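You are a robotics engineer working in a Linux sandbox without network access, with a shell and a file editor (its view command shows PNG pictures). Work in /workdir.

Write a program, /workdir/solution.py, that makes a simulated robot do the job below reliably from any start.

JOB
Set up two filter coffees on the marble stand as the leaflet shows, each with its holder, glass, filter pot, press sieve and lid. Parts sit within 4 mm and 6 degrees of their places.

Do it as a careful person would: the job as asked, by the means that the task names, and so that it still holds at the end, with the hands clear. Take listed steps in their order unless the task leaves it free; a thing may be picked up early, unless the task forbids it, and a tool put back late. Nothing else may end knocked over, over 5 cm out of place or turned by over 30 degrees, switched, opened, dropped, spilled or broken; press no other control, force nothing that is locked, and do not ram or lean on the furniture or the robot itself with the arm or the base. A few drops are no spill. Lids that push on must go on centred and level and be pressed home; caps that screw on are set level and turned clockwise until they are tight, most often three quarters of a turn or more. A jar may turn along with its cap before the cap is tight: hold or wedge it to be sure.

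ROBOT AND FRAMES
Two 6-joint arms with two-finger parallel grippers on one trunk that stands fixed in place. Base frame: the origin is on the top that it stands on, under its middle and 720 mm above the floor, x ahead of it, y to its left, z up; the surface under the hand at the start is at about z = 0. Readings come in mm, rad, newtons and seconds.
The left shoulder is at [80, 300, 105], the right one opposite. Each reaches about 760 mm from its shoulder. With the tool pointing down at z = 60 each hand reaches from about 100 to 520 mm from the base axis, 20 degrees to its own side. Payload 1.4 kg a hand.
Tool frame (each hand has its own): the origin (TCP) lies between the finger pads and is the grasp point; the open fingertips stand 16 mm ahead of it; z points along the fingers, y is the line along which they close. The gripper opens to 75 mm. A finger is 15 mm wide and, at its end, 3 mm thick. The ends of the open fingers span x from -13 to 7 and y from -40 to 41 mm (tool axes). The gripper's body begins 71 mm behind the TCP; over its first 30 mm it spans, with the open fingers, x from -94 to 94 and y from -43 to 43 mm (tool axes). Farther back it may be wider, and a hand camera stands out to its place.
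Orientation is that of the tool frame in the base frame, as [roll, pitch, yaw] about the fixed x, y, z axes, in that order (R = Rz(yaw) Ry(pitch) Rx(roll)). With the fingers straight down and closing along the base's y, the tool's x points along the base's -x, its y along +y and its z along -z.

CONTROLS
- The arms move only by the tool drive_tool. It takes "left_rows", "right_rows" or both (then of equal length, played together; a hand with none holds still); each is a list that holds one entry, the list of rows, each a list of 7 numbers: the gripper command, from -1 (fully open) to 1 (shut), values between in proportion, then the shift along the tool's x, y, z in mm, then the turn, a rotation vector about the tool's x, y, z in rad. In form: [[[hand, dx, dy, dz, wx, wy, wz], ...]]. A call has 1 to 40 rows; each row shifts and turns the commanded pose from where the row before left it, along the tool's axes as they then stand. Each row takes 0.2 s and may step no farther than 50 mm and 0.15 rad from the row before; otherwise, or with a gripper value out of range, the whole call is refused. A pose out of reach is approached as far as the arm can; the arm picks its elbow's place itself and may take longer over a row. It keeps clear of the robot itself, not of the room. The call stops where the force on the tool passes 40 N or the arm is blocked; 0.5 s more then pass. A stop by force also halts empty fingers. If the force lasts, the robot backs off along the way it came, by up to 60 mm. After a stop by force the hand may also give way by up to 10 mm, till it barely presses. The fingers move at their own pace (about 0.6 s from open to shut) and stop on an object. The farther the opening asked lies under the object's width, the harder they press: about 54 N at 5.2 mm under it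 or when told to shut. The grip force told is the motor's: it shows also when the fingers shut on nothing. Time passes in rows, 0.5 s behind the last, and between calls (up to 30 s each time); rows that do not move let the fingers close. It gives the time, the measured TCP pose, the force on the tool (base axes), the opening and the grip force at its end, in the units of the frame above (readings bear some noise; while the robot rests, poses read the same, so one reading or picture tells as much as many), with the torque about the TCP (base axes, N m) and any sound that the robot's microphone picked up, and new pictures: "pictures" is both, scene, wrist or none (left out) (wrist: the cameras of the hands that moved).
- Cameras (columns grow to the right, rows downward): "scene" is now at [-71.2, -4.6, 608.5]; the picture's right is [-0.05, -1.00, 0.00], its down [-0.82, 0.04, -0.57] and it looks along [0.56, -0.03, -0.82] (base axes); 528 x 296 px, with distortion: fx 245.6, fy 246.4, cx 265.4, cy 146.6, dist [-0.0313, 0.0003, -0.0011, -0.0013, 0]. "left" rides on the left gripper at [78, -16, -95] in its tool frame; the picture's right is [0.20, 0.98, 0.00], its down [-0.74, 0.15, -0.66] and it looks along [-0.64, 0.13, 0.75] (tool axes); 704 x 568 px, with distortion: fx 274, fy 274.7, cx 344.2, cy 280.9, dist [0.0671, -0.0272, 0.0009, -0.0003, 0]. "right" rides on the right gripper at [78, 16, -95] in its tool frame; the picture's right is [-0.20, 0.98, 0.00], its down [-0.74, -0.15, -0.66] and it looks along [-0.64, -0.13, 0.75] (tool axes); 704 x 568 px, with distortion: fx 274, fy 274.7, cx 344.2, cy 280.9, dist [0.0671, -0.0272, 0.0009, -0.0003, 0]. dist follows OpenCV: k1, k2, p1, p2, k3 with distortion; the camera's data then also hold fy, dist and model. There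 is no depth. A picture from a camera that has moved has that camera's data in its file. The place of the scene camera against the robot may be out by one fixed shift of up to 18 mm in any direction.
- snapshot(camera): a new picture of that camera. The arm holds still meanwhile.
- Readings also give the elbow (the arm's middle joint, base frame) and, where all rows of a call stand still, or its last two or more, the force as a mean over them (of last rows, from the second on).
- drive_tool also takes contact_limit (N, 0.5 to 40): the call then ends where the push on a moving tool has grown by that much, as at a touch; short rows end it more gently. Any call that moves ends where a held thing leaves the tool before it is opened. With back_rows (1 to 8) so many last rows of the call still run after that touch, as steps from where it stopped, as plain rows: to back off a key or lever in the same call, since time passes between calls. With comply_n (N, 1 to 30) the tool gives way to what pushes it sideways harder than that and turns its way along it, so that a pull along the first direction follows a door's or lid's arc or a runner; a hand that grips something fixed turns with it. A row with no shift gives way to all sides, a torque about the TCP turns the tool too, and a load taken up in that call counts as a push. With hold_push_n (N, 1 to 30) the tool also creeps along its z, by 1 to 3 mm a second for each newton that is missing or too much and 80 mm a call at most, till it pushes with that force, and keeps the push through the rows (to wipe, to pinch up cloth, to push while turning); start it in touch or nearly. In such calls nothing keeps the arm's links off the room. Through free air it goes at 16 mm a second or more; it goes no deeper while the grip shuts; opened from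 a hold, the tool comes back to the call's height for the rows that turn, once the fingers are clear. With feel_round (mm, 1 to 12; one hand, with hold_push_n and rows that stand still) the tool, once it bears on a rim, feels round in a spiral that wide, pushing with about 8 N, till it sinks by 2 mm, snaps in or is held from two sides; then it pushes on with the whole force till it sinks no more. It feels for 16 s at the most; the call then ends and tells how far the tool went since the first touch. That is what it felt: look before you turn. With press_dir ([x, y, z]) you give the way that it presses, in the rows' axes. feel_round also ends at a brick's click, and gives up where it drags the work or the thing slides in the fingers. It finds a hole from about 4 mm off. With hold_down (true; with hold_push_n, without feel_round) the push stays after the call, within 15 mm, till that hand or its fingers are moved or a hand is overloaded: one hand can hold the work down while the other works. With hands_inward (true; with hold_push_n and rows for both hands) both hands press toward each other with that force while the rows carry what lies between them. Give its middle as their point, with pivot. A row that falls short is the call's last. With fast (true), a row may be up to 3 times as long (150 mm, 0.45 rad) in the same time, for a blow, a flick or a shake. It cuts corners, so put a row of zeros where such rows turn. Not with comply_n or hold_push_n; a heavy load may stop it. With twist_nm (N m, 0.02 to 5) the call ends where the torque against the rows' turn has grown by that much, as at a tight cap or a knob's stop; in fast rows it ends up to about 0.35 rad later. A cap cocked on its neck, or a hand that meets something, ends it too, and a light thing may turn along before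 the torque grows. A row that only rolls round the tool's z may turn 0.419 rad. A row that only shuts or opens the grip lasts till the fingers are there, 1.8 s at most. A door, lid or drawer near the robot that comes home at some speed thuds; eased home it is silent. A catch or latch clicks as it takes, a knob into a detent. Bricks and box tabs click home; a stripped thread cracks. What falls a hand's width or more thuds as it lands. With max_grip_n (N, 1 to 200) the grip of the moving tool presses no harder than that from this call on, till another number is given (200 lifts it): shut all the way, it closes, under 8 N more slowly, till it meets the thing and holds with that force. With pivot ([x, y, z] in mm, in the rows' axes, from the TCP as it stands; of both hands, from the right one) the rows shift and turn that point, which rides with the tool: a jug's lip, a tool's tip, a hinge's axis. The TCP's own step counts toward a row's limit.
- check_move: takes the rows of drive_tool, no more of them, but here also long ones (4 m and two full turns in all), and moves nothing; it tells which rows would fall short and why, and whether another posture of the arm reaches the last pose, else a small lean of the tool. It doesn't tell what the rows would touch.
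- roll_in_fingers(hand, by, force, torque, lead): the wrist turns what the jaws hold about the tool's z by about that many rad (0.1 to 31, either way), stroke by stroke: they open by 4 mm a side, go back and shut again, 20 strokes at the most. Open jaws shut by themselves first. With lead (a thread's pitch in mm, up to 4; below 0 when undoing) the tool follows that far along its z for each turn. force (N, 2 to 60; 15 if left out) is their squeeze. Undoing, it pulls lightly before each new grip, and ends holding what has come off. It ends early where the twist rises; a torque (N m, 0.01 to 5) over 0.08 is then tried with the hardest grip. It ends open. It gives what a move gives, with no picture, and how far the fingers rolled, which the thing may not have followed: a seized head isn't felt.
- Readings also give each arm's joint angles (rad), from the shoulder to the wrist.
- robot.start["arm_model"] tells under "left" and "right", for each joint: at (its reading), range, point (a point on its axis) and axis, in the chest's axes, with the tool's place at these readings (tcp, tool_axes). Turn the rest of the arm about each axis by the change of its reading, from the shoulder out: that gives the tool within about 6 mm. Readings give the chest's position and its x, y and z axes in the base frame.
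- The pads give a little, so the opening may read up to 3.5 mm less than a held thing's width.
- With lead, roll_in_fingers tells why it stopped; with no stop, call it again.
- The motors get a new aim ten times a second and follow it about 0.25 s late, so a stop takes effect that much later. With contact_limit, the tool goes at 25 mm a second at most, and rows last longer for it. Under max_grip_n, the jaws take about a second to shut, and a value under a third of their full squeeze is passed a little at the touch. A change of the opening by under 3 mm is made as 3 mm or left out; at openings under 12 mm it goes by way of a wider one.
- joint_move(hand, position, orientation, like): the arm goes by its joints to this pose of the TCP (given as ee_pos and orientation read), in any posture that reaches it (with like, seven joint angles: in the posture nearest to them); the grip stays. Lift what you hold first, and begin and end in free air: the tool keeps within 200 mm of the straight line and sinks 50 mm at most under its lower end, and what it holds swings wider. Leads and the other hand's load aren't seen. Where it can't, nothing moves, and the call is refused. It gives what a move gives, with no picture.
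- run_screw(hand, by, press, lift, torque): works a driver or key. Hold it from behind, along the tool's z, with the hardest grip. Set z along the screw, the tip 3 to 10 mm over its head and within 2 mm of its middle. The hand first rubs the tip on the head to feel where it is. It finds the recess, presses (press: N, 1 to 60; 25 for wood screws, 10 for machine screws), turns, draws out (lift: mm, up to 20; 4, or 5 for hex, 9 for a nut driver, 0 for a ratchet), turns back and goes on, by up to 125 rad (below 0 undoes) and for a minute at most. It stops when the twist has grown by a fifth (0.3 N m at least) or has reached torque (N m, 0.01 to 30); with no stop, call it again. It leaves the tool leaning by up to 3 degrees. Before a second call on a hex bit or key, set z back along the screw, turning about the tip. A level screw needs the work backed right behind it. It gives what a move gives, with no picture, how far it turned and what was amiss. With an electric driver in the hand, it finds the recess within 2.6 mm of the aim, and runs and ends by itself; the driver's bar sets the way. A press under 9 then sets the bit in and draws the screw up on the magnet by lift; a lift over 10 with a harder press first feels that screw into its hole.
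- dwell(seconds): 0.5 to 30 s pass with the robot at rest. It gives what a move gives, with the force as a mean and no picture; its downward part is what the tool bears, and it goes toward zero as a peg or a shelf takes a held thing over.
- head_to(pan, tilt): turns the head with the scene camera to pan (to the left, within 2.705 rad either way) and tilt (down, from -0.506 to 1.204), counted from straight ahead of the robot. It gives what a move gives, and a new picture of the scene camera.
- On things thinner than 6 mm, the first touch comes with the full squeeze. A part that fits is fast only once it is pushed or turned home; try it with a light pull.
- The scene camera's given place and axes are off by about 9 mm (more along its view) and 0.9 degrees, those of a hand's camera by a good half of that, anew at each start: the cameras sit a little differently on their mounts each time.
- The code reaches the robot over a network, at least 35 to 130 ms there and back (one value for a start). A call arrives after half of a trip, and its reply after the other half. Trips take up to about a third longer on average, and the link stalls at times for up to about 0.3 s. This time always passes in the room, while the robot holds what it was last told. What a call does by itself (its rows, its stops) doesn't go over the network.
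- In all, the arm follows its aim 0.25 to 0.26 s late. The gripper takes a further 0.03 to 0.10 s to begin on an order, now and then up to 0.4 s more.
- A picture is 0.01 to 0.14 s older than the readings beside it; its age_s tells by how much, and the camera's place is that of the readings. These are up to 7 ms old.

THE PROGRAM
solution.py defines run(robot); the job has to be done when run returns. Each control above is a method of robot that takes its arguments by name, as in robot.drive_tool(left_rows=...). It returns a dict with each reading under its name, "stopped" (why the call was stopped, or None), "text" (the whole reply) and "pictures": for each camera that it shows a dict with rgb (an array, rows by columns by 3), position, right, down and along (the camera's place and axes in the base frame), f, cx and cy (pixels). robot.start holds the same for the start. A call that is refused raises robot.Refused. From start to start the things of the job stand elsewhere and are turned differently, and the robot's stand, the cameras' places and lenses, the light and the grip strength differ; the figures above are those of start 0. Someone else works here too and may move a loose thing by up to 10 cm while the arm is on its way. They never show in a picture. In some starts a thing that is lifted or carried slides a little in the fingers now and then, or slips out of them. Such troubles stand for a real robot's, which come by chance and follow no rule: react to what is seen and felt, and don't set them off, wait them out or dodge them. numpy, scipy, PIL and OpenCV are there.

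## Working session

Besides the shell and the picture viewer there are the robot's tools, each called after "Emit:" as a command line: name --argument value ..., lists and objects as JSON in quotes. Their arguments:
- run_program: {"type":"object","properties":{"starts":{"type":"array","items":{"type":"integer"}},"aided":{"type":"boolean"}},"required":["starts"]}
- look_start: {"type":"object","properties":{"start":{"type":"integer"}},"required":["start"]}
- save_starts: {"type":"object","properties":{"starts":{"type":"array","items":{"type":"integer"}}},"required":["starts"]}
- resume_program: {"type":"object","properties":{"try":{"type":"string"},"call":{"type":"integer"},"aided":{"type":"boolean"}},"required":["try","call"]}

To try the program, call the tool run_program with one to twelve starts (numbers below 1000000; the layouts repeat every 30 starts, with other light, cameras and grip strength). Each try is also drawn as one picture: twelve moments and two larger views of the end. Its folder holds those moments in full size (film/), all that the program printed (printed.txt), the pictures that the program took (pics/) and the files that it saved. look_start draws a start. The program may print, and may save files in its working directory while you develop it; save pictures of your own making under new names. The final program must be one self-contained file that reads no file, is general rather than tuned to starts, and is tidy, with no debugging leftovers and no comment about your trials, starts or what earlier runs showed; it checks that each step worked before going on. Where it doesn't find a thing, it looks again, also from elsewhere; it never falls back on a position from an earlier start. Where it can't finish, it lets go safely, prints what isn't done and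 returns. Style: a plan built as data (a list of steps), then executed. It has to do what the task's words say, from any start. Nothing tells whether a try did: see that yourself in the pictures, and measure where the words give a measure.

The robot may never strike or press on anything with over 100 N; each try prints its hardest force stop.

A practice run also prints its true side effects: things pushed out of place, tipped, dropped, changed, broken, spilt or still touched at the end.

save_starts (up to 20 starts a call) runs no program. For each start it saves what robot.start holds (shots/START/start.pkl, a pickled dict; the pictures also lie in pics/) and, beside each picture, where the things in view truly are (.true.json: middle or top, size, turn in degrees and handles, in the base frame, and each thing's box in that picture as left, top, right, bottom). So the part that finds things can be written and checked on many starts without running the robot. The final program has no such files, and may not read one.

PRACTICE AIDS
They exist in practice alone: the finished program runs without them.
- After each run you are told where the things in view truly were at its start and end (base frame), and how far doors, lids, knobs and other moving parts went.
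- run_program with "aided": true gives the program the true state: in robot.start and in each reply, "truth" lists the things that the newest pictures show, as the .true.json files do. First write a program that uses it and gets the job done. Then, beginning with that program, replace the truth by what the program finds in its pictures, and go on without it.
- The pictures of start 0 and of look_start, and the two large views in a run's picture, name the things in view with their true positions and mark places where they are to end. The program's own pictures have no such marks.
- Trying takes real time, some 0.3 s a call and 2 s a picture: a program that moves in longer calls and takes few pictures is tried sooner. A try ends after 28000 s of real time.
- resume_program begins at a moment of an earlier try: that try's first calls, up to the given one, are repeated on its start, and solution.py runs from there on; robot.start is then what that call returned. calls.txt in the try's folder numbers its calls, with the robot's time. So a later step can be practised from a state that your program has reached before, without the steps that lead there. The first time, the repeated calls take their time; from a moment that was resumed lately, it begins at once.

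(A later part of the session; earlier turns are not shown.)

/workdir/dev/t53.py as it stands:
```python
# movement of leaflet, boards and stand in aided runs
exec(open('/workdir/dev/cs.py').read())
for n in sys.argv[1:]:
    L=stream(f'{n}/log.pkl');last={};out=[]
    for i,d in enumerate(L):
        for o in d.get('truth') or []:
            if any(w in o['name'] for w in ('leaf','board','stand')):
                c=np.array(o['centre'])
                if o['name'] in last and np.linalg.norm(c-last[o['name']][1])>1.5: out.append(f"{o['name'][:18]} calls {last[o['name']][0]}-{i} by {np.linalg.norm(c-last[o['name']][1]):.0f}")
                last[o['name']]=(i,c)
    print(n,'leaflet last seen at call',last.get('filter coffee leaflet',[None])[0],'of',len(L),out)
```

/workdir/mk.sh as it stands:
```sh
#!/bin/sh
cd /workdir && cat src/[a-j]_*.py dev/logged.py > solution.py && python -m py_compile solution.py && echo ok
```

```bash
cd /workdir && cat src/a_geom.py src/b_arm.py src/c_cam.py
```

```text
import itertools
from contextlib import suppress
from copy import copy
from dataclasses import dataclass, replace
from functools import cached_property, lru_cache, partial

import cv2
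import numpy as np
from scipy import ndimage
from scipy.linalg import block_diag
from scipy.sparse.csgraph import dijkstra
from scipy.spatial import ConvexHull
from scipy.spatial.transform import Rotation

HANDS = ("left", "right")
UP = np.array([0.0, 0.0, 1.0])
DEG = np.pi / 180


# ---------------------------------------------------------------- geometry

def unit(v):
    v = np.asarray(v, float)
    return v / np.maximum(np.linalg.norm(v, axis=-1, keepdims=True), 1e-12)


def dot(a, b):
    return np.sum(a * b, axis=-1)


def wrap(angle):
    return (angle + np.pi) % (2 * np.pi) - np.pi


def in_blocks(function, size, *arrays):
    """A function of the rows of some arrays, worked out a block at a time to spare memory."""
    return np.concatenate([function(*(array[first:first + size] for array in arrays))
                           for first in range(0, max(len(arrays[0]), 1), size)])


def turn(vector):
    """Rotation matrix of a rotation vector."""
    return Rotation.from_rotvec(vector).as_matrix()


def turn_vector(matrix):
    return Rotation.from_matrix(matrix).as_rotvec()


def spin(axis, angle):
    """Rotation matrices about coordinate axis 0, 1 or 2, for any shape of angles."""
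    angle = np.asarray(angle, float)
    i, j = (axis + 1) % 3, (axis + 2) % 3
    out = np.zeros(angle.shape + (3, 3))
    out[..., axis, axis] = 1
    out[..., i, i] = out[..., j, j] = np.cos(angle)
    out[..., j, i] = np.sin(angle)
    out[..., i, j] = -np.sin(angle)
    return out


def swing(a, b):
    """The smallest rotation that takes direction a to direction b."""
    normal = np.cross(a, b)
    return turn(unit(normal) * np.arctan2(np.linalg.norm(normal), a @ b))


def frame(rotation=np.eye(3), origin=(0, 0, 0)):
    """Homogeneous transforms from rotations and origins."""
    rotation, origin = np.asarray(rotation, float), np.asarray(origin, float)
    out = np.zeros(np.broadcast_shapes(rotation.shape[:-2], origin.shape[:-1]) + (4, 4))
    out[..., :3, :3] = rotation
    out[..., :3, 3] = origin
    out[..., 3, 3] = 1
    return out


def inverse(pose):
    back = np.swapaxes(pose[..., :3, :3], -1, -2)
    return frame(back, -(back @ pose[..., :3, 3:])[..., 0])


def carry(pose, points):
    """Points (n, 3) moved by a pose or by a stack of poses."""
    return points @ np.swapaxes(pose[..., :3, :3], -1, -2) + pose[..., None, :3, 3]


def shifted(pose, by):
    return frame(pose[..., :3, :3], pose[..., :3, 3] + by)


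def nudged(pose, step):
    """A pose shifted, and turned about its own origin, by six values in the base axes."""
    return frame(turn(step[3:]) @ pose[..., :3, :3], pose[..., :3, 3] + step[:3])


def strain(pose, home):
    """The six values that nudge home to pose."""
    return np.r_[pose[:3, 3] - home[:3, 3], turn_vector(pose[:3, :3] @ home[:3, :3].T)]


def tool_axes(heading, lean, roll=0.0):
    """Fingers down, leaning towards a heading, then rolled about themselves."""
    return spin(2, heading) @ spin(1, -np.asarray(lean)) @ np.diag([-1.0, 1.0, -1.0]) @ spin(2, roll)


def gap(a, b):
    """Distance and angle between two poses."""
    return (np.linalg.norm(a[:3, 3] - b[:3, 3]),
            np.linalg.norm(turn_vector(a[:3, :3].T @ b[:3, :3])))


def straight(a, b, step, angle=0.1):
    """Poses along the straight way from a to b, a left out."""
    distance, twist = gap(a, b)
    share = np.linspace(0, 1, 2 + int(max(distance / step, twist / angle)))[1:, None]
    return frame(a[:3, :3] @ turn(share * turn_vector(a[:3, :3].T @ b[:3, :3])),
                 a[:3, 3] + share * (b[:3, 3] - a[:3, 3]))


# ---------------------------------------------------------------- the arms

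JOINTS = [0, 1, 3, 4, 5, 6]
SQUARE_POSTURE = np.array([0, 0, np.pi / 2, 0, np.pi / 2, 0])
LINK_MASS = np.array([0.0, 1.3, 0.9, 0.45, 0.4, 0.7])
SAG = np.array([0.0, 0.04, 0.1, 0.15, 0.3, 0.0]) * DEG
BACKLASH = np.array([0.1, 0.0, 0.0, 0.0, 0.07, 0.05]) * DEG
ARM_USUAL = np.r_[np.zeros(16), -0.8 * DEG]     # the errors that Arm.adjust takes, and how much they vary
ARM_SPREAD = np.r_[np.array([1.5, 1, 1, 2.5, 2, 4]) * DEG, [4] * 3, [0.35 * DEG] * 3, 5, 5, 3, 0.3 * DEG, 0.5 * DEG]
OPEN = 75.0


class Arm:
    """One arm: its kinematics, the errors that calibration finds in them, and its present state."""

    def __init__(self, hand, start):
        model = start["arm_model"][hand]
        self.hand = hand
        self.side = 1 if hand == "left" else -1
        self.other = None                     # the robot's other arm
        self.limits = np.array(model["range"])[JOINTS]
        self.zero = np.array(model["at"])[JOINTS]
        self.points = np.array(model["point"])[JOINTS] + start["chest position"]
        self.axes = unit(np.array(model["axis"])[JOINTS])
        self.tool = frame(Rotation.from_matrix(np.transpose(model["tool_axes"])).as_matrix(),
                          np.add(model["tcp"], start["chest position"]))
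        self.footing = np.eye(4)
        self.tool, self.points, self.axes = self.chain(SQUARE_POSTURE)
        self.zero = SQUARE_POSTURE
        self.base = self.points[0]
        self.hub = carry(inverse(self.tool), np.array([[self.points[4, 0], self.base[1], self.points[3, 2]]]))
        self.given_mount = inverse(self.read_pose(start)) @ camera_pose(start["pictures"][hand])
        self.errors, self.spread = np.zeros(17), ARM_SPREAD.copy()
        self.mount = self.given_mount
        self.aim = self.read_pose(start)      # the pose last commanded
        self.bias = np.zeros(6)               # shift and turn added to commands to make up for friction
        self.slack = np.zeros(6)              # where each joint stands within its backlash
        self.motors = self.solve(self.aim)[0]
        self.opening = self.wanted_opening = OPEN
        self.load = None                      # the held thing, posed in the tool frame
        self.step = None                      # the step that it was taken for
        self.hold = None                      # the way that it is held

    def read_pose(self, reply):
        return frame(Rotation.from_euler("xyz", reply[self.hand + "_orientation"]).as_matrix(),
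                     reply[self.hand + "_ee_pos"])

    def note(self, reply):
        motors = self.solve(self.footing @ self.read_pose(reply))[0]
        self.slack = np.clip(self.slack + self.motors - motors, -BACKLASH, BACKLASH)
        self.motors = motors
        self.opening = reply[self.hand + "_grip_width"]

    @property
    def q(self):
        return self.true_joints(self.motors + self.slack)

    @property
    def pose(self):
        return self.chain(self.q)[0]

    @property
    def has_lost_load(self):
        return bool(self.load) and self.opening < self.hold.width - 8

    def chain(self, q):
        """Tool pose, joint points and joint axes for joint angles of shape (..., 6)."""
        q = np.asarray(q, float)
        pose = np.broadcast_to(self.footing, q.shape[:-1] + (4, 4))
        points, axes = [], []
        for i, (point, axis) in enumerate(zip(self.points, self.axes)):
            points.append(pose[..., :3, :3] @ point + pose[..., :3, 3])
            axes.append(pose[..., :3, :3] @ axis)
            angle = (q[..., i] - self.zero[i])[..., None, None]
            cross = np.cross(np.eye(3), axis)
            step = np.eye(3) + np.sin(angle) * cross + (1 - np.cos(angle)) * (cross @ cross)
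            pose = pose @ frame(step, point - step @ point)
        return pose @ self.tool, np.stack(points, -2), np.stack(axes, -2)

    def solve(self, pose):
        """Joint angles for tool poses, and how far (rad) they stay from their limits and from singular postures."""
        pose = inverse(self.footing) @ pose
        shoulder, elbow, wrist, hub = self.points[1:5] - self.base
        centre = carry(pose, self.hub)[..., 0, :] - self.base
        radius, heading = np.hypot(centre[..., 0], centre[..., 1]), np.arctan2(centre[..., 1], centre[..., 0])
        local = spin(2, -heading) @ pose[..., :3, :3]
        pitch = np.arctan2(-local[..., 2, 2], local[..., 0, 2])
        pitch = np.where(pitch < -np.pi / 2, pitch + 2 * np.pi, pitch)
        yaw = np.arcsin(np.clip(local[..., 1, 2], -1, 1))
        rest = spin(2, -yaw) @ spin(1, -pitch) @ local
        roll = np.arctan2(rest[..., 2, 1], rest[..., 1, 1])
        out = radius - (hub - wrist)[0] * np.cos(pitch) - shoulder[0]
        high = centre[..., 2] + (hub - wrist)[0] * np.sin(pitch) - shoulder[2]
        upper, lower = np.linalg.norm(elbow - shoulder), np.linalg.norm(wrist - elbow)
        span = np.hypot(out, high)
        bend = (span ** 2 - upper ** 2 - lower ** 2) / (2 * upper * lower)
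        inner = np.arccos(np.clip(bend, -1, 1))
        lift = np.arctan2(out, high) - np.arctan2(lower * np.sin(inner), upper + lower * np.cos(inner))
        fold = inner - np.arctan2((wrist - elbow)[0], (wrist - elbow)[2])
        q = self.zero + np.stack([heading, lift, fold, pitch - lift - fold, yaw, roll], -1) * self.signs()
        spare = np.minimum(q - self.limits[:, 0], self.limits[:, 1] - q).min(-1)
        return q, np.min([spare, np.where(bend < 1, inner - 0.25, -bend), (radius - 42) / 150], 0)

    def signs(self):
        return np.sign(self.axes[np.arange(6), [2, 1, 1, 1, 2, 0]])

    def sag(self, q):
        """How far the links hang below what the motors read."""
        tool, points, axes = self.chain(q)
        ends = np.concatenate([points[..., 1:, :], tool[..., None, :3, 3]], -2)
        weight = LINK_MASS * 9.81e-3
        moment = np.cumsum((weight[:, None] * (points + ends) / 2)[..., ::-1, :], -2)[..., ::-1, :]
        lever = moment - np.cumsum(weight[::-1])[::-1, None] * points
        return SAG * dot(axes, np.cross(lever, -UP))

    def true_joints(self, motors):
        return motors + self.errors[:6] + self.sag(motors)

    def command(self, q):
        """The tool pose that the robot has to be told to reach these true joint angles."""
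        return inverse(self.footing) @ nudged(self.chain(q - self.errors[:6] - self.sag(q))[0], self.bias)

    def adjust(self, errors):
        """Takes joint offsets, shift and turn of the camera, shift and tilt of the footing."""
        self.errors = errors
        self.mount = frame(turn(errors[9:12]) @ self.given_mount[:3, :3], self.given_mount[:3, 3] + errors[6:9])
        self.footing = frame(turn([*errors[15:17], 0]), self.base + errors[12:15]) @ frame(origin=-self.base)

    def camera_slopes(self, q):
        """How the camera shifts and turns with each of the values that adjust takes."""
        tool, points, axes = self.chain(q)
        eye = (tool @ self.mount)[:3, 3]
        slopes = np.zeros((6, 17))
        slopes[:, :6] = np.vstack([np.cross(axes, eye - points).T, axes.T])
        slopes[:3, 6:9] = slopes[3:, 9:12] = tool[:3, :3]
        slopes[:3, 12:15] = np.eye(3)
        slopes[:, 15:] = np.vstack([np.cross(np.eye(3), eye - points[0]).T, np.eye(3)])[:, :2]
        return slopes


# ---------------------------------------------------------------- cameras and their calibration

GRIPPER_OUTLINE = np.array([[265, 195], [300, 230], [290, 390], [385, 390], [395, 220], [445, 215],
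                            [640, 440], [560, 568], [140, 568], [55, 360]])


def camera_pose(picture):
    axes = np.column_stack([picture["right"], picture["down"], picture["along"]])
    return frame(Rotation.from_matrix(axes).as_matrix(), picture["position"])


def contrast_across(tensor, normals):
    """How clearly a picture changes along a normal, and not along the edge."""
    xx, xy, yy = np.moveaxis(tensor, -1, 0)
    nx, ny = normals[..., 0], normals[..., 1]
    across = np.maximum(xx * nx * nx + 2 * xy * nx * ny + yy * ny * ny, 0)
    return np.maximum(np.sqrt(across) - 1.5 * np.sqrt(np.maximum(xx + yy - across, 0)), 0)


def saturate(contrast, half=0.04):
    return contrast ** 2 / (contrast ** 2 + half ** 2)


class View:
    """One picture with its lens and the place it was taken from."""

    def __init__(self, picture, arm):
        self.rgb = np.ascontiguousarray(picture["rgb"])
        self.focal = np.array([picture["f"], picture["fy"]])
        self.centre = np.array([picture["cx"], picture["cy"]])
        self.dist = np.array(picture["dist"], float)
        self.arm, self.motors, self.opening = arm, arm.motors + arm.slack, arm.opening
        self.other_motors, self.other_opening = arm.other.motors + arm.other.slack, arm.other.opening
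        self.play = np.zeros(6)               # joint errors of this picture alone
        self.update()

    @property
    def tones(self):
        """Log brightness, warmth (red over blue) and greenness."""
        red, green, blue = cv2.split(np.log(self.rgb.astype(np.float32) + 15))
        return cv2.merge([0.3 * red + 0.5 * green + 0.2 * blue, red - blue, green - (red + blue) / 2])

    @property
    @lru_cache(7)
    def tensor(self):
        """The products xx, xy, yy of the colour gradient."""
        tones = cv2.GaussianBlur(self.tones, (0, 0), 0.6)
        dx, dy = (cv2.Scharr(tones, cv2.CV_32F, i, 1 - i) / 32 for i in (1, 0))
        return cv2.merge([cv2.transform(a * b, np.ones((1, 3))) for a, b in ((dx, dx), (dx, dy), (dy, dy))])

    @property
    @lru_cache(6)
    def edge_maps(self):
        """For eight edge directions: how much an edge near each pixel stands out from its surroundings."""
        maps = np.empty((8, *self.rgb.shape[:2]), np.int8)
        for k in range(8):
            normal = np.float32([-np.sin(k * np.pi / 8), np.cos(k * np.pi / 8)])
            near = cv2.dilate(saturate(contrast_across(self.tensor, normal), 0.06), np.ones((3, 3)))
            maps[k] = 127 * (cv2.GaussianBlur(near, (0, 0), 1.2) - 0.7 * cv2.blur(near, (21, 21)))
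        return maps

    def update(self):
        self.tool, self.joints, _ = self.arm.chain(self.arm.true_joints(self.motors) + self.play)
        self.pose = self.tool @ self.arm.mount
        self.__dict__.pop("robot", None)

    @cached_property
    def robot(self):
        """Face planes of both grippers' pieces, and balls for the rest of the robot."""
        other = self.arm.other
        tool, joints, _ = other.chain(other.true_joints(self.other_motors))
        bodies = ([carry(self.tool, body) for body in gripper_bodies(self.opening)]
                  + [carry(tool, body) for body in gripper_bodies(self.other_opening)[:-1]])
        balls = [link_balls(self.joints, 0, 3, 42), link_balls(joints, 0, 4, 42),
                 placed_balls(tool, BODY_BALLS * (1, other.side, 1, 1))]
        return [ConvexHull(body).equations - (0, 0, 0, 1.2) for body in bodies], np.vstack(balls)

    def shows(self, points, margin=4):
        """Which points (n, 3) lie in the picture and not behind the robot."""
        pixels = self.project(points)
        seen = np.all((pixels > margin) & (pixels < np.array(self.rgb.shape[1::-1]) - margin), -1)
        seen[seen] = ~in_blocks(self.robot_hides, 3000, points[seen])
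        return seen

    def robot_hides(self, points):
        eye, (hulls, balls) = self.pose[:3, 3], self.robot
        ways, to_balls = unit(points - eye), balls[:, :3] - eye
        depth = np.minimum(ways @ to_balls.T, np.linalg.norm(points - eye, axis=1, keepdims=True)).clip(0)
        hidden = (dot(to_balls, to_balls) - 2 * depth * (ways @ to_balls.T) + depth ** 2 < balls[:, 3] ** 2).any(1)
        return hidden | np.any([behind_hull(faces, eye, points) for faces in hulls], 0)

    def project(self, points):
        """Pixels of points (..., 3); those behind the lens or far outside land at -1e4."""
        local = (points - self.pose[:3, 3]) @ self.pose[:3, :3]
        depth = np.maximum(local[..., 2], 1e-6)
        x, y = local[..., 0] / depth, local[..., 1] / depth
        r2 = x * x + y * y
        k1, k2, p1, p2, k3 = self.dist
        gain = 1 + r2 * (k1 + r2 * (k2 + r2 * k3))
        bent = np.stack([x * gain + 2 * p1 * x * y + p2 * (r2 + 2 * x * x),
                         y * gain + 2 * p2 * x * y + p1 * (r2 + 2 * y * y)], -1)
        return np.where((r2 < 3.2)[..., None], bent * self.focal + self.centre, -1e4)

    def rays(self, pixels):
        """Unit rays of pixels (n, 2) in the camera's axes."""
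        lens = np.array([[self.focal[0], 0, self.centre[0]], [0, self.focal[1], self.centre[1]], [0, 0, 1]])
        flat = cv2.undistortPointsIter(np.asarray(pixels, float).reshape(-1, 1, 2), lens, self.dist,
                                       None, None, (3, 30, 1e-9)).reshape(-1, 2)
        return unit(np.column_stack([flat, np.ones(len(flat))]))

    @cached_property
    def features(self):
        """The room's distinct spots: their rays, the sideways steps that give size and turn, their descriptors."""
        outline = (GRIPPER_OUTLINE - (344, 281)) * (self.arm.side, 1) * self.focal / 274 + self.centre
        mask = np.full(self.rgb.shape[:2], 255, np.uint8)
        cv2.fillPoly(mask, [outline.astype(np.int32)], 0)
        sift = cv2.SIFT_create(2000, contrastThreshold=0.012, enable_precise_upscale=True)
        spots, codes = sift.detectAndCompute(cv2.cvtColor(self.rgb, cv2.COLOR_RGB2GRAY), mask)
        if len(spots) < 2:
            return np.eye(3), np.eye(3), np.ones((3, 128), np.uint8)
        pixels = np.array([spot.pt for spot in spots])
        steps = np.array([spot.size * spin(2, spot.angle * DEG)[:2, 0] for spot in spots])
        rays = self.rays(pixels)
        return rays, self.rays(pixels + steps) - rays, codes.astype(np.uint8)

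    def spots_along(self, line):
        """For each spot: how far round and along a line through the camera it lies, and its size and turn."""
        rays, steps = (vectors @ self.pose[:3, :3].T for vectors in self.features[:2])
        normals = np.cross(line, rays)
        first = unit(np.cross(line, UP + 1e-6))
        return (normals @ first + 1j * normals @ np.cross(line, first), rays @ line,
                (dot(steps, normals) + 1j * dot(steps, np.cross(normals, rays))) / dot(normals, normals))


def likeness(codes_a, codes_b):
    """0 to 1 for each pair of descriptors."""
    a, b = (np.sqrt(codes / codes.sum(1, np.float32, keepdims=True)) for codes in (codes_a, codes_b))
    return a @ b.T


def match_views(views, band):
    """Pairs of views with the rays of the spots that both show, if these meet within a band (rad)."""
    pairs = []
    for a, b in itertools.combinations(range(len(views)), 2):
        (rays_a, _, codes_a), (rays_b, _, codes_b) = views[a].features, views[b].features
        line = unit(views[b].pose[:3, 3] - views[a].pose[:3, 3])
        (round_a, along_a, form_a), (round_b, along_b, form_b) = views[a].spots_along(line), views[b].spots_along(line)
        alike = likeness(codes_a, codes_b)
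        i, j = np.nonzero(alike > 0.88)
        fits = ((np.abs(np.angle(round_a[i] / round_b[j])) * np.minimum(abs(round_a[i]), abs(round_b[j])) < band)
                & (along_a[i] > along_b[j] - band) & (np.abs(np.log(form_a[i] / form_b[j])) < 0.6))
        i, j = i[fits], j[fits]
        unlike = 1.001 - alike[i, j]
        rivals = [np.bincount(k, unlike ** -4.0)[k] for k in (i, j)]
        good = unlike ** -4.0 > 0.8 * (rivals[0] + rivals[1] - unlike ** -4.0 + 0.1 ** -4)
        if good.sum() >= 6:
            pairs.append((a, b, rays_a[i[good]], rays_b[j[good]]))
    return pairs


def match_terms(a, b, rays_a, rays_b, tolerance):
    """Normal equations for shifts and turns of two cameras that make their matched rays meet."""
    u, v = rays_a @ a.pose[:3, :3].T, rays_b @ b.pose[:3, :3].T
    line = b.pose[:3, 3] - a.pose[:3, 3]
    t, plane = unit(line), np.cross(u, v)
    scale = a.focal[0] / np.sqrt(2.02 - (u @ t) ** 2 - (v @ t) ** 2)
    miss = plane @ t * scale
    sideways = (plane - np.outer(plane @ t, t)) / np.linalg.norm(line)
    slope = scale[:, None] * np.hstack([-sideways, np.cross(u, np.cross(v, t)),
                                        sideways, np.cross(v, np.cross(t, u))])
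    weight = 0.5 / tolerance ** 2 / (1 + (miss / tolerance) ** 2) ** 2
    return slope.T @ (slope * weight[:, None]), -slope.T @ (weight * miss)
```

```bash
cd /workdir && ./mk.sh && cp -r src /tmp/src_021
```

```text
ok
```

Emit:
run_program --starts '[25,28,17,13,5,7]' --aided true

```text
start 25: the program ran to its end; ended at 902 s after 365 calls; force stops 0; side effects: none; picture: runs/021_start25/film.png
truly, at the start (base frame, mm): marble stand middle [368.0, -57.0, 9.0], turned 22.0 degrees; glass holder middle [259.0, 350.0, 31.0], turned 174.0 degrees; coffee glass middle [487.0, 367.0, 27.0], turned -17.0 degrees; filter pot middle [419.0, 116.0, 39.0], turned -39.0 degrees; press sieve middle [328.0, 154.0, 27.0], turned 118.0 degrees; filter lid middle [222.0, 190.0, 26.0], turned 67.0 degrees; glass holder middle [167.0, -234.0, 24.0], turned -101.0 degrees; coffee glass middle [342.0, -411.0, 50.0], turned -4.0 degrees; filter pot middle [502.0, -425.0, 34.0], turned 62.0 degrees; press sieve middle [435.0, -250.0, 27.0], turned 157.0 degrees; filter lid middle [264.0, -205.0, 26.0], turned 69.0 degrees; right filter coffee parts board middle [343.0, -294.0, 5.0], turned -89.0 degrees; left filter coffee parts board middle [330.0, 202.0, 5.0], turned -99.0 degrees; filter coffee leaflet middle [627.0, -12.0, 133.0], turned -90.0 degrees
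truly, at the end (base frame, mm): marble stand middle [368.0, -57.0, 9.0], turned 22.0 degrees; glass holder middle [307.0, -82.0, 32.0], turned -157.0 degrees; coffee glass middle [316.0, -77.0, 52.0], turned -145.0 degrees; filter pot middle [316.0, -78.0, 113.0], turned -121.0 degrees; filter lid middle [317.0, -79.0, 151.0], turned 9.0 degrees; glass holder middle [429.0, -32.0, 32.0], turned 22.0 degrees; coffee glass middle [419.0, -36.0, 52.0], turned 43.0 degrees; filter pot middle [419.0, -36.0, 113.0], turned 140.0 degrees; filter lid middle [420.0, -36.0, 151.0], turned 57.0 degrees; right filter coffee parts board middle [343.0, -294.0, 5.0], turned -89.0 degrees; left filter coffee parts board middle [330.0, 202.0, 5.0], turned -99.0 degrees
Both filter coffees are set up.
calls 365 pics 127 wall 1288 robot 928 cpu 187 mem 294

start 28: the program ran to its end; ended at 926 s after 348 calls; force stops 0; side effects: none; picture: runs/021_start28/film.png
truly, at the start (base frame, mm): marble stand middle [244.0, -28.0, 9.0], turned -162.0 degrees; glass holder middle [214.0, 322.0, 34.0], turned 149.0 degrees; coffee glass middle [337.0, 344.0, 50.0], turned 174.0 degrees; filter pot middle [409.0, 124.0, 39.0], turned 96.0 degrees; press sieve middle [419.0, 215.0, 27.0], turned -180.0 degrees; filter lid middle [255.0, 215.0, 26.0], turned -64.0 degrees; glass holder middle [271.0, -232.0, 34.0], turned 90.0 degrees; coffee glass middle [348.0, -388.0, 50.0], turned 56.0 degrees; filter pot middle [374.0, -173.0, 39.0], turned 24.0 degrees; press sieve middle [486.0, -312.0, 24.0], turned -156.0 degrees; filter lid middle [171.0, -183.0, 17.0], turned 19.0 degrees; right filter coffee parts board middle [335.0, -279.0, 5.0], turned -91.0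 degrees; left filter coffee parts board middle [359.0, 225.0, 5.0], turned -89.0 degrees; filter coffee leaflet middle [626.0, 12.0, 133.0], turned -91.0 degrees
truly, at the end (base frame, mm): marble stand middle [244.0, -28.0, 9.0], turned -162.0 degrees; glass holder middle [182.0, -48.0, 32.0], turned -163.0 degrees; coffee glass middle [190.0, -46.0, 52.0], turned 66.0 degrees; filter pot middle [192.0, -45.0, 113.0], turned -5.0 degrees; filter lid middle [191.0, -45.0, 151.0], turned -145.0 degrees; glass holder middle [306.0, -8.0, 32.0], turned 18.0 degrees; coffee glass middle [297.0, -11.0, 52.0], turned 103.0 degrees; filter pot middle [297.0, -9.0, 113.0], turned 77.0 degrees; filter lid middle [298.0, -10.0, 151.0], turned 51.0 degrees; right filter coffee parts board middle [335.0, -279.0, 5.0], turned -91.0 degrees; left filter coffee parts board middle [359.0, 226.0, 5.0], turned -89.0 degrees
The left coffee's sieve is not where it was.
Both filter coffees are set up.
calls 348 pics 129 wall 1274 robot 929 cpu 176 mem 289

start 17: the program ran to its end; ended at 825 s after 351 calls; force stops 0; side effects: none; picture: runs/021_start17/film.png
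truly, at the start (base frame, mm): marble stand middle [339.0, -8.0, 9.0], turned -17.0 degrees; glass holder middle [177.0, 160.0, 24.0], turned -60.0 degrees; coffee glass middle [455.0, 332.0, 50.0], turned -84.0 degrees; filter pot middle [361.0, 166.0, 39.0], turned 40.0 degrees; press sieve middle [330.0, 315.0, 27.0], turned 73.0 degrees; filter lid middle [246.0, 293.0, 26.0], turned 18.0 degrees; glass holder middle [146.0, -187.0, 24.0], turned 90.0 degrees; coffee glass middle [346.0, -352.0, 50.0], turned 64.0 degrees; filter pot middle [331.0, -179.0, 39.0], turned 2.0 degrees; press sieve middle [414.0, -222.0, 27.0], turned 53.0 degrees; filter lid middle [235.0, -270.0, 26.0], turned 74.0 degrees; left filter coffee parts board middle [337.0, 242.0, 5.0], turned -83.0 degrees; right filter coffee parts board middle [309.0, -270.0, 5.0], turned -101.0 degrees; filter coffee leaflet middle [621.0, -64.0, 133.0], turned -92.0 degrees
truly, at the end (base frame, mm): marble stand middle [339.0, -8.0, 9.0], turned -17.0 degrees; glass holder middle [276.0, 11.0, 32.0], turned 163.0 degrees; coffee glass middle [285.0, 8.0, 52.0], turned -164.0 degrees; filter pot middle [284.0, 8.0, 113.0], turned -35.0 degrees; filter lid middle [285.0, 8.0, 151.0], turned -62.0 degrees; glass holder middle [402.0, -26.0, 32.0], turned -17.0 degrees; coffee glass middle [392.0, -23.0, 52.0], turned 94.0 degrees; filter pot middle [393.0, -23.0, 113.0], turned 20.0 degrees; filter lid middle [393.0, -24.0, 151.0], turned 89.0 degrees; right filter coffee parts board middle [309.0, -270.0, 5.0], turned -101.0 degrees; left filter coffee parts board middle [337.0, 242.0, 5.0], turned -83.0 degrees
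Both filter coffees are set up.
calls 351 pics 127 wall 1189 robot 837 cpu 178 mem 291

start 13: the program ran to its end; ended at 789 s after 334 calls; force stops 0; side effects: none; picture: runs/021_start13/film.png
truly, at the start (base frame, mm): marble stand middle [314.0, 38.0, 9.0], turned 14.0 degrees; coffee glass middle [392.0, 205.0, 50.0], turned -176.0 degrees; filter pot middle [280.0, 350.0, 39.0], turned 140.0 degrees; press sieve middle [301.0, 195.0, 27.0], turned -98.0 degrees; filter lid middle [201.0, 221.0, 26.0], turned 122.0 degrees; glass holder middle [238.0, -335.0, 34.0], turned -86.0 degrees; coffee glass middle [447.0, -321.0, 50.0], turned -166.0 degrees; filter pot middle [410.0, -167.0, 39.0], turned -86.0 degrees; press sieve middle [348.0, -258.0, 27.0], turned -89.0 degrees; filter lid middle [139.0, -222.0, 17.0], turned 166.0 degrees; left filter coffee parts board middle [304.0, 300.0, 5.0], turned -93.0 degrees; right filter coffee parts board middle [308.0, -270.0, 5.0], turned -86.0 degrees; filter coffee leaflet middle [573.0, 30.0, 133.0], turned -91.0 degrees
truly, at the end (base frame, mm): marble stand middle [314.0, 38.0, 9.0], turned 14.0 degrees; glass holder middle [377.0, 54.0, 32.0], turned 14.0 degrees; coffee glass middle [368.0, 50.0, 52.0], turned 148.0 degrees; filter pot middle [369.0, 51.0, 113.0], turned 74.0 degrees; filter lid middle [369.0, 51.0, 151.0], turned 115.0 degrees; glass holder middle [250.0, 21.0, 32.0], turned -166.0 degrees; coffee glass middle [260.0, 24.0, 52.0], turned -87.0 degrees; filter pot middle [260.0, 24.0, 113.0], turned -53.0 degrees; filter lid middle [259.0, 23.0, 151.0], turned -148.0 degrees; left filter coffee parts board middle [304.0, 300.0, 5.0], turned -93.0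 degrees; right filter coffee parts board middle [308.0, -270.0, 5.0], turned -86.0 degrees
Both filter coffees are set up.
calls 334 pics 121 wall 1114 robot 793 cpu 163 mem 294

start 5: the program ran to its end; ended at 967 s after 388 calls; force stops 0; side effects: none; picture: runs/021_start5/film.png
truly, at the start (base frame, mm): marble stand middle [356.0, 89.0, 9.0], turned 157.0 degrees; glass holder middle [163.0, 414.0, 27.0], turned 162.0 degrees; coffee glass middle [548.0, 374.0, 27.0], turned -96.0 degrees; filter pot middle [434.0, 282.0, 39.0], turned -168.0 degrees; press sieve middle [333.0, 250.0, 27.0], turned 30.0 degrees; filter lid middle [251.0, 301.0, 26.0], turned 6.0 degrees; glass holder middle [289.0, -331.0, 31.0], turned 142.0 degrees; coffee glass middle [422.0, -391.0, 27.0], turned -165.0 degrees; filter pot middle [516.0, -241.0, 34.0], turned -82.0 degrees; press sieve middle [405.0, -217.0, 27.0], turned -19.0 degrees; filter lid middle [204.0, -175.0, 23.0], turned 99.0 degrees; right filter coffee parts board middle [357.0, -195.0, 5.0], turned -90.0 degrees; left filter coffee parts board middle [337.0, 333.0, 5.0], turned -92.0 degrees; filter coffee leaflet middle [618.0, 92.0, 133.0], turned -91.0 degrees
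truly, at the end (base frame, mm): marble stand middle [356.0, 89.0, 9.0], turned 157.0 degrees; glass holder middle [416.0, 63.0, 32.0], turned -22.0 degrees; coffee glass middle [407.0, 66.0, 52.0], turned -73.0 degrees; filter pot middle [407.0, 66.0, 113.0], turned 168.0 degrees; filter lid middle [407.0, 67.0, 151.0], turned -52.0 degrees; glass holder middle [296.0, 114.0, 32.0], turned 158.0 degrees; coffee glass middle [304.0, 110.0, 52.0], turned -9.0 degrees; filter pot middle [305.0, 111.0, 113.0], turned -42.0 degrees; filter lid middle [304.0, 111.0, 151.0], turned -131.0 degrees; left filter coffee parts board middle [337.0, 333.0, 5.0], turned -92.0 degrees; right filter coffee parts board middle [357.0, -195.0, 5.0], turned -90.0 degrees
Both filter coffees are set up.
calls 388 pics 133 wall 1320 robot 962 cpu 195 mem 286

start 7: the program ran to its end; ended at 1011 s after 403 calls; force stops 0; side effects: none; picture: runs/021_start7/film.png
truly, at the start (base frame, mm): marble stand middle [331.0, 8.0, 9.0], turned 171.0 degrees; glass holder middle [210.0, 340.0, 34.0], turned 137.0 degrees; coffee glass middle [466.0, 464.0, 27.0], turned -175.0 degrees; filter pot middle [420.0, 180.0, 39.0], turned -1.0 degrees; press sieve middle [362.0, 271.0, 27.0], turned -87.0 degrees; filter lid middle [236.0, 199.0, 26.0], turned 31.0 degrees; glass holder middle [284.0, -322.0, 34.0], turned -86.0 degrees; coffee glass middle [564.0, -234.0, 27.0], turned 100.0 degrees; filter pot middle [417.0, -117.0, 35.0], turned 168.0 degrees; press sieve middle [360.0, -256.0, 27.0], turned -86.0 degrees; filter lid middle [235.0, -236.0, 26.0], turned -10.0 degrees; left filter coffee parts board middle [357.0, 271.0, 5.0], turned -87.0 degrees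; right filter coffee parts board middle [355.0, -257.0, 5.0], turned -86.0 degrees; filter coffee leaflet middle [622.0, 20.0, 133.0], turned -90.0 degrees
truly, at the end (base frame, mm): marble stand middle [331.0, 8.0, 9.0], turned 171.0 degrees; glass holder middle [267.0, 19.0, 32.0], turned 170.0 degrees; coffee glass middle [277.0, 19.0, 52.0], turned 101.0 degrees; filter pot middle [276.0, 19.0, 113.0], turned -86.0 degrees; filter lid middle [277.0, 19.0, 151.0], turned 56.0 degrees; glass holder middle [396.0, -3.0, 32.0], turned -10.0 degrees; coffee glass middle [387.0, -1.0, 52.0], turned -166.0 degrees; filter pot middle [387.0, 0.0, 113.0], turned 157.0 degrees; filter lid middle [387.0, 1.0, 151.0], turned 0.0 degrees; right filter coffee parts board middle [355.0, -257.0, 5.0], turned -86.0 degrees; left filter coffee parts board middle [357.0, 271.0, 5.0], turned -87.0 degrees
The left coffee's pot is not where it was.
Both filter coffees are set up.
calls 403 pics 140 wall 1397 robot 1017 cpu 203 mem 292
```

```bash
cd /workdir; export OMP_NUM_THREADS=1; python dev/t53.py runs/021_start*; grep -h -E "try|plan|gripped|!!" runs/021_start25/notes.txt | head -30
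```

```text
runs/021_start13 leaflet last seen at call 333 of 335 []
runs/021_start17 leaflet last seen at call 350 of 352 []
runs/021_start25 leaflet last seen at call 364 of 366 []
runs/021_start28 leaflet last seen at call 347 of 349 []
runs/021_start5 leaflet last seen at call 387 of 389 []
runs/021_start7 leaflet last seen at call 402 of 404 []
[25] the left coffee's holder try 1
[25]    plan 0.61 left lean 40 tilt 15 direct
[32]    gripped 57.5 16.5 miss [-0.65  0.88  0.33]
[58] the right coffee's holder try 1
[58]    plan 0.44 right lean 10 tilt 1 direct
[65]    gripped 58.1 16.7 miss [-0.56  0.27 -0.75]
[85] the left coffee's glass try 1
[85]    plan 0.37 left lean 100 tilt 86 stopover [268.99 512.58  24.19] [-0.72  0.69  0.07]
[92]    gripped 57.1 16.7 miss [ 0.14 -0.8   1.38]
[108] the left coffee's glass try 2
[108]    plan 0.66 left lean 60 tilt 86 direct
[116]    gripped 56.4 17.6 miss [0.07 0.62 0.22]
[142] the right coffee's glass try 1
[142]    plan 0.91 right lean 20 tilt 0 direct
[149]    gripped 56.4 17.7 miss [0.06 0.86 0.78]
[173] the left coffee's pot try 1
[173]    plan 0.93 left lean 30 tilt 0 direct
[181]    gripped 57.1 15.8 miss [-1.13  0.4   1.53]
[203] the right coffee's pot try 1
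[203]    plan 0.90 right lean 40 tilt 17 direct
[211]    gripped 57.5 16.6 miss [ 0.54 -0.38  2.75]
[231] the left coffee's sieve try 1
[231]    plan 0.39 left lean 30 tilt 0 direct
[240]    gripped 12.9 16.4 miss [ 0.95 -0.02  1.9 ]
[267] the right coffee's sieve try 1
[267]    plan 0.36 right lean 30 tilt 0 direct
[275]    gripped 12.9 16.9 miss [ 0.72 -0.53  0.9 ]
[302] the left coffee's lid try 1
[302]    plan 0.83 right lean 30 tilt 0 direct
[311]    gripped 15.0 17.8 miss [-0.98 -2.39 -1.74]
```

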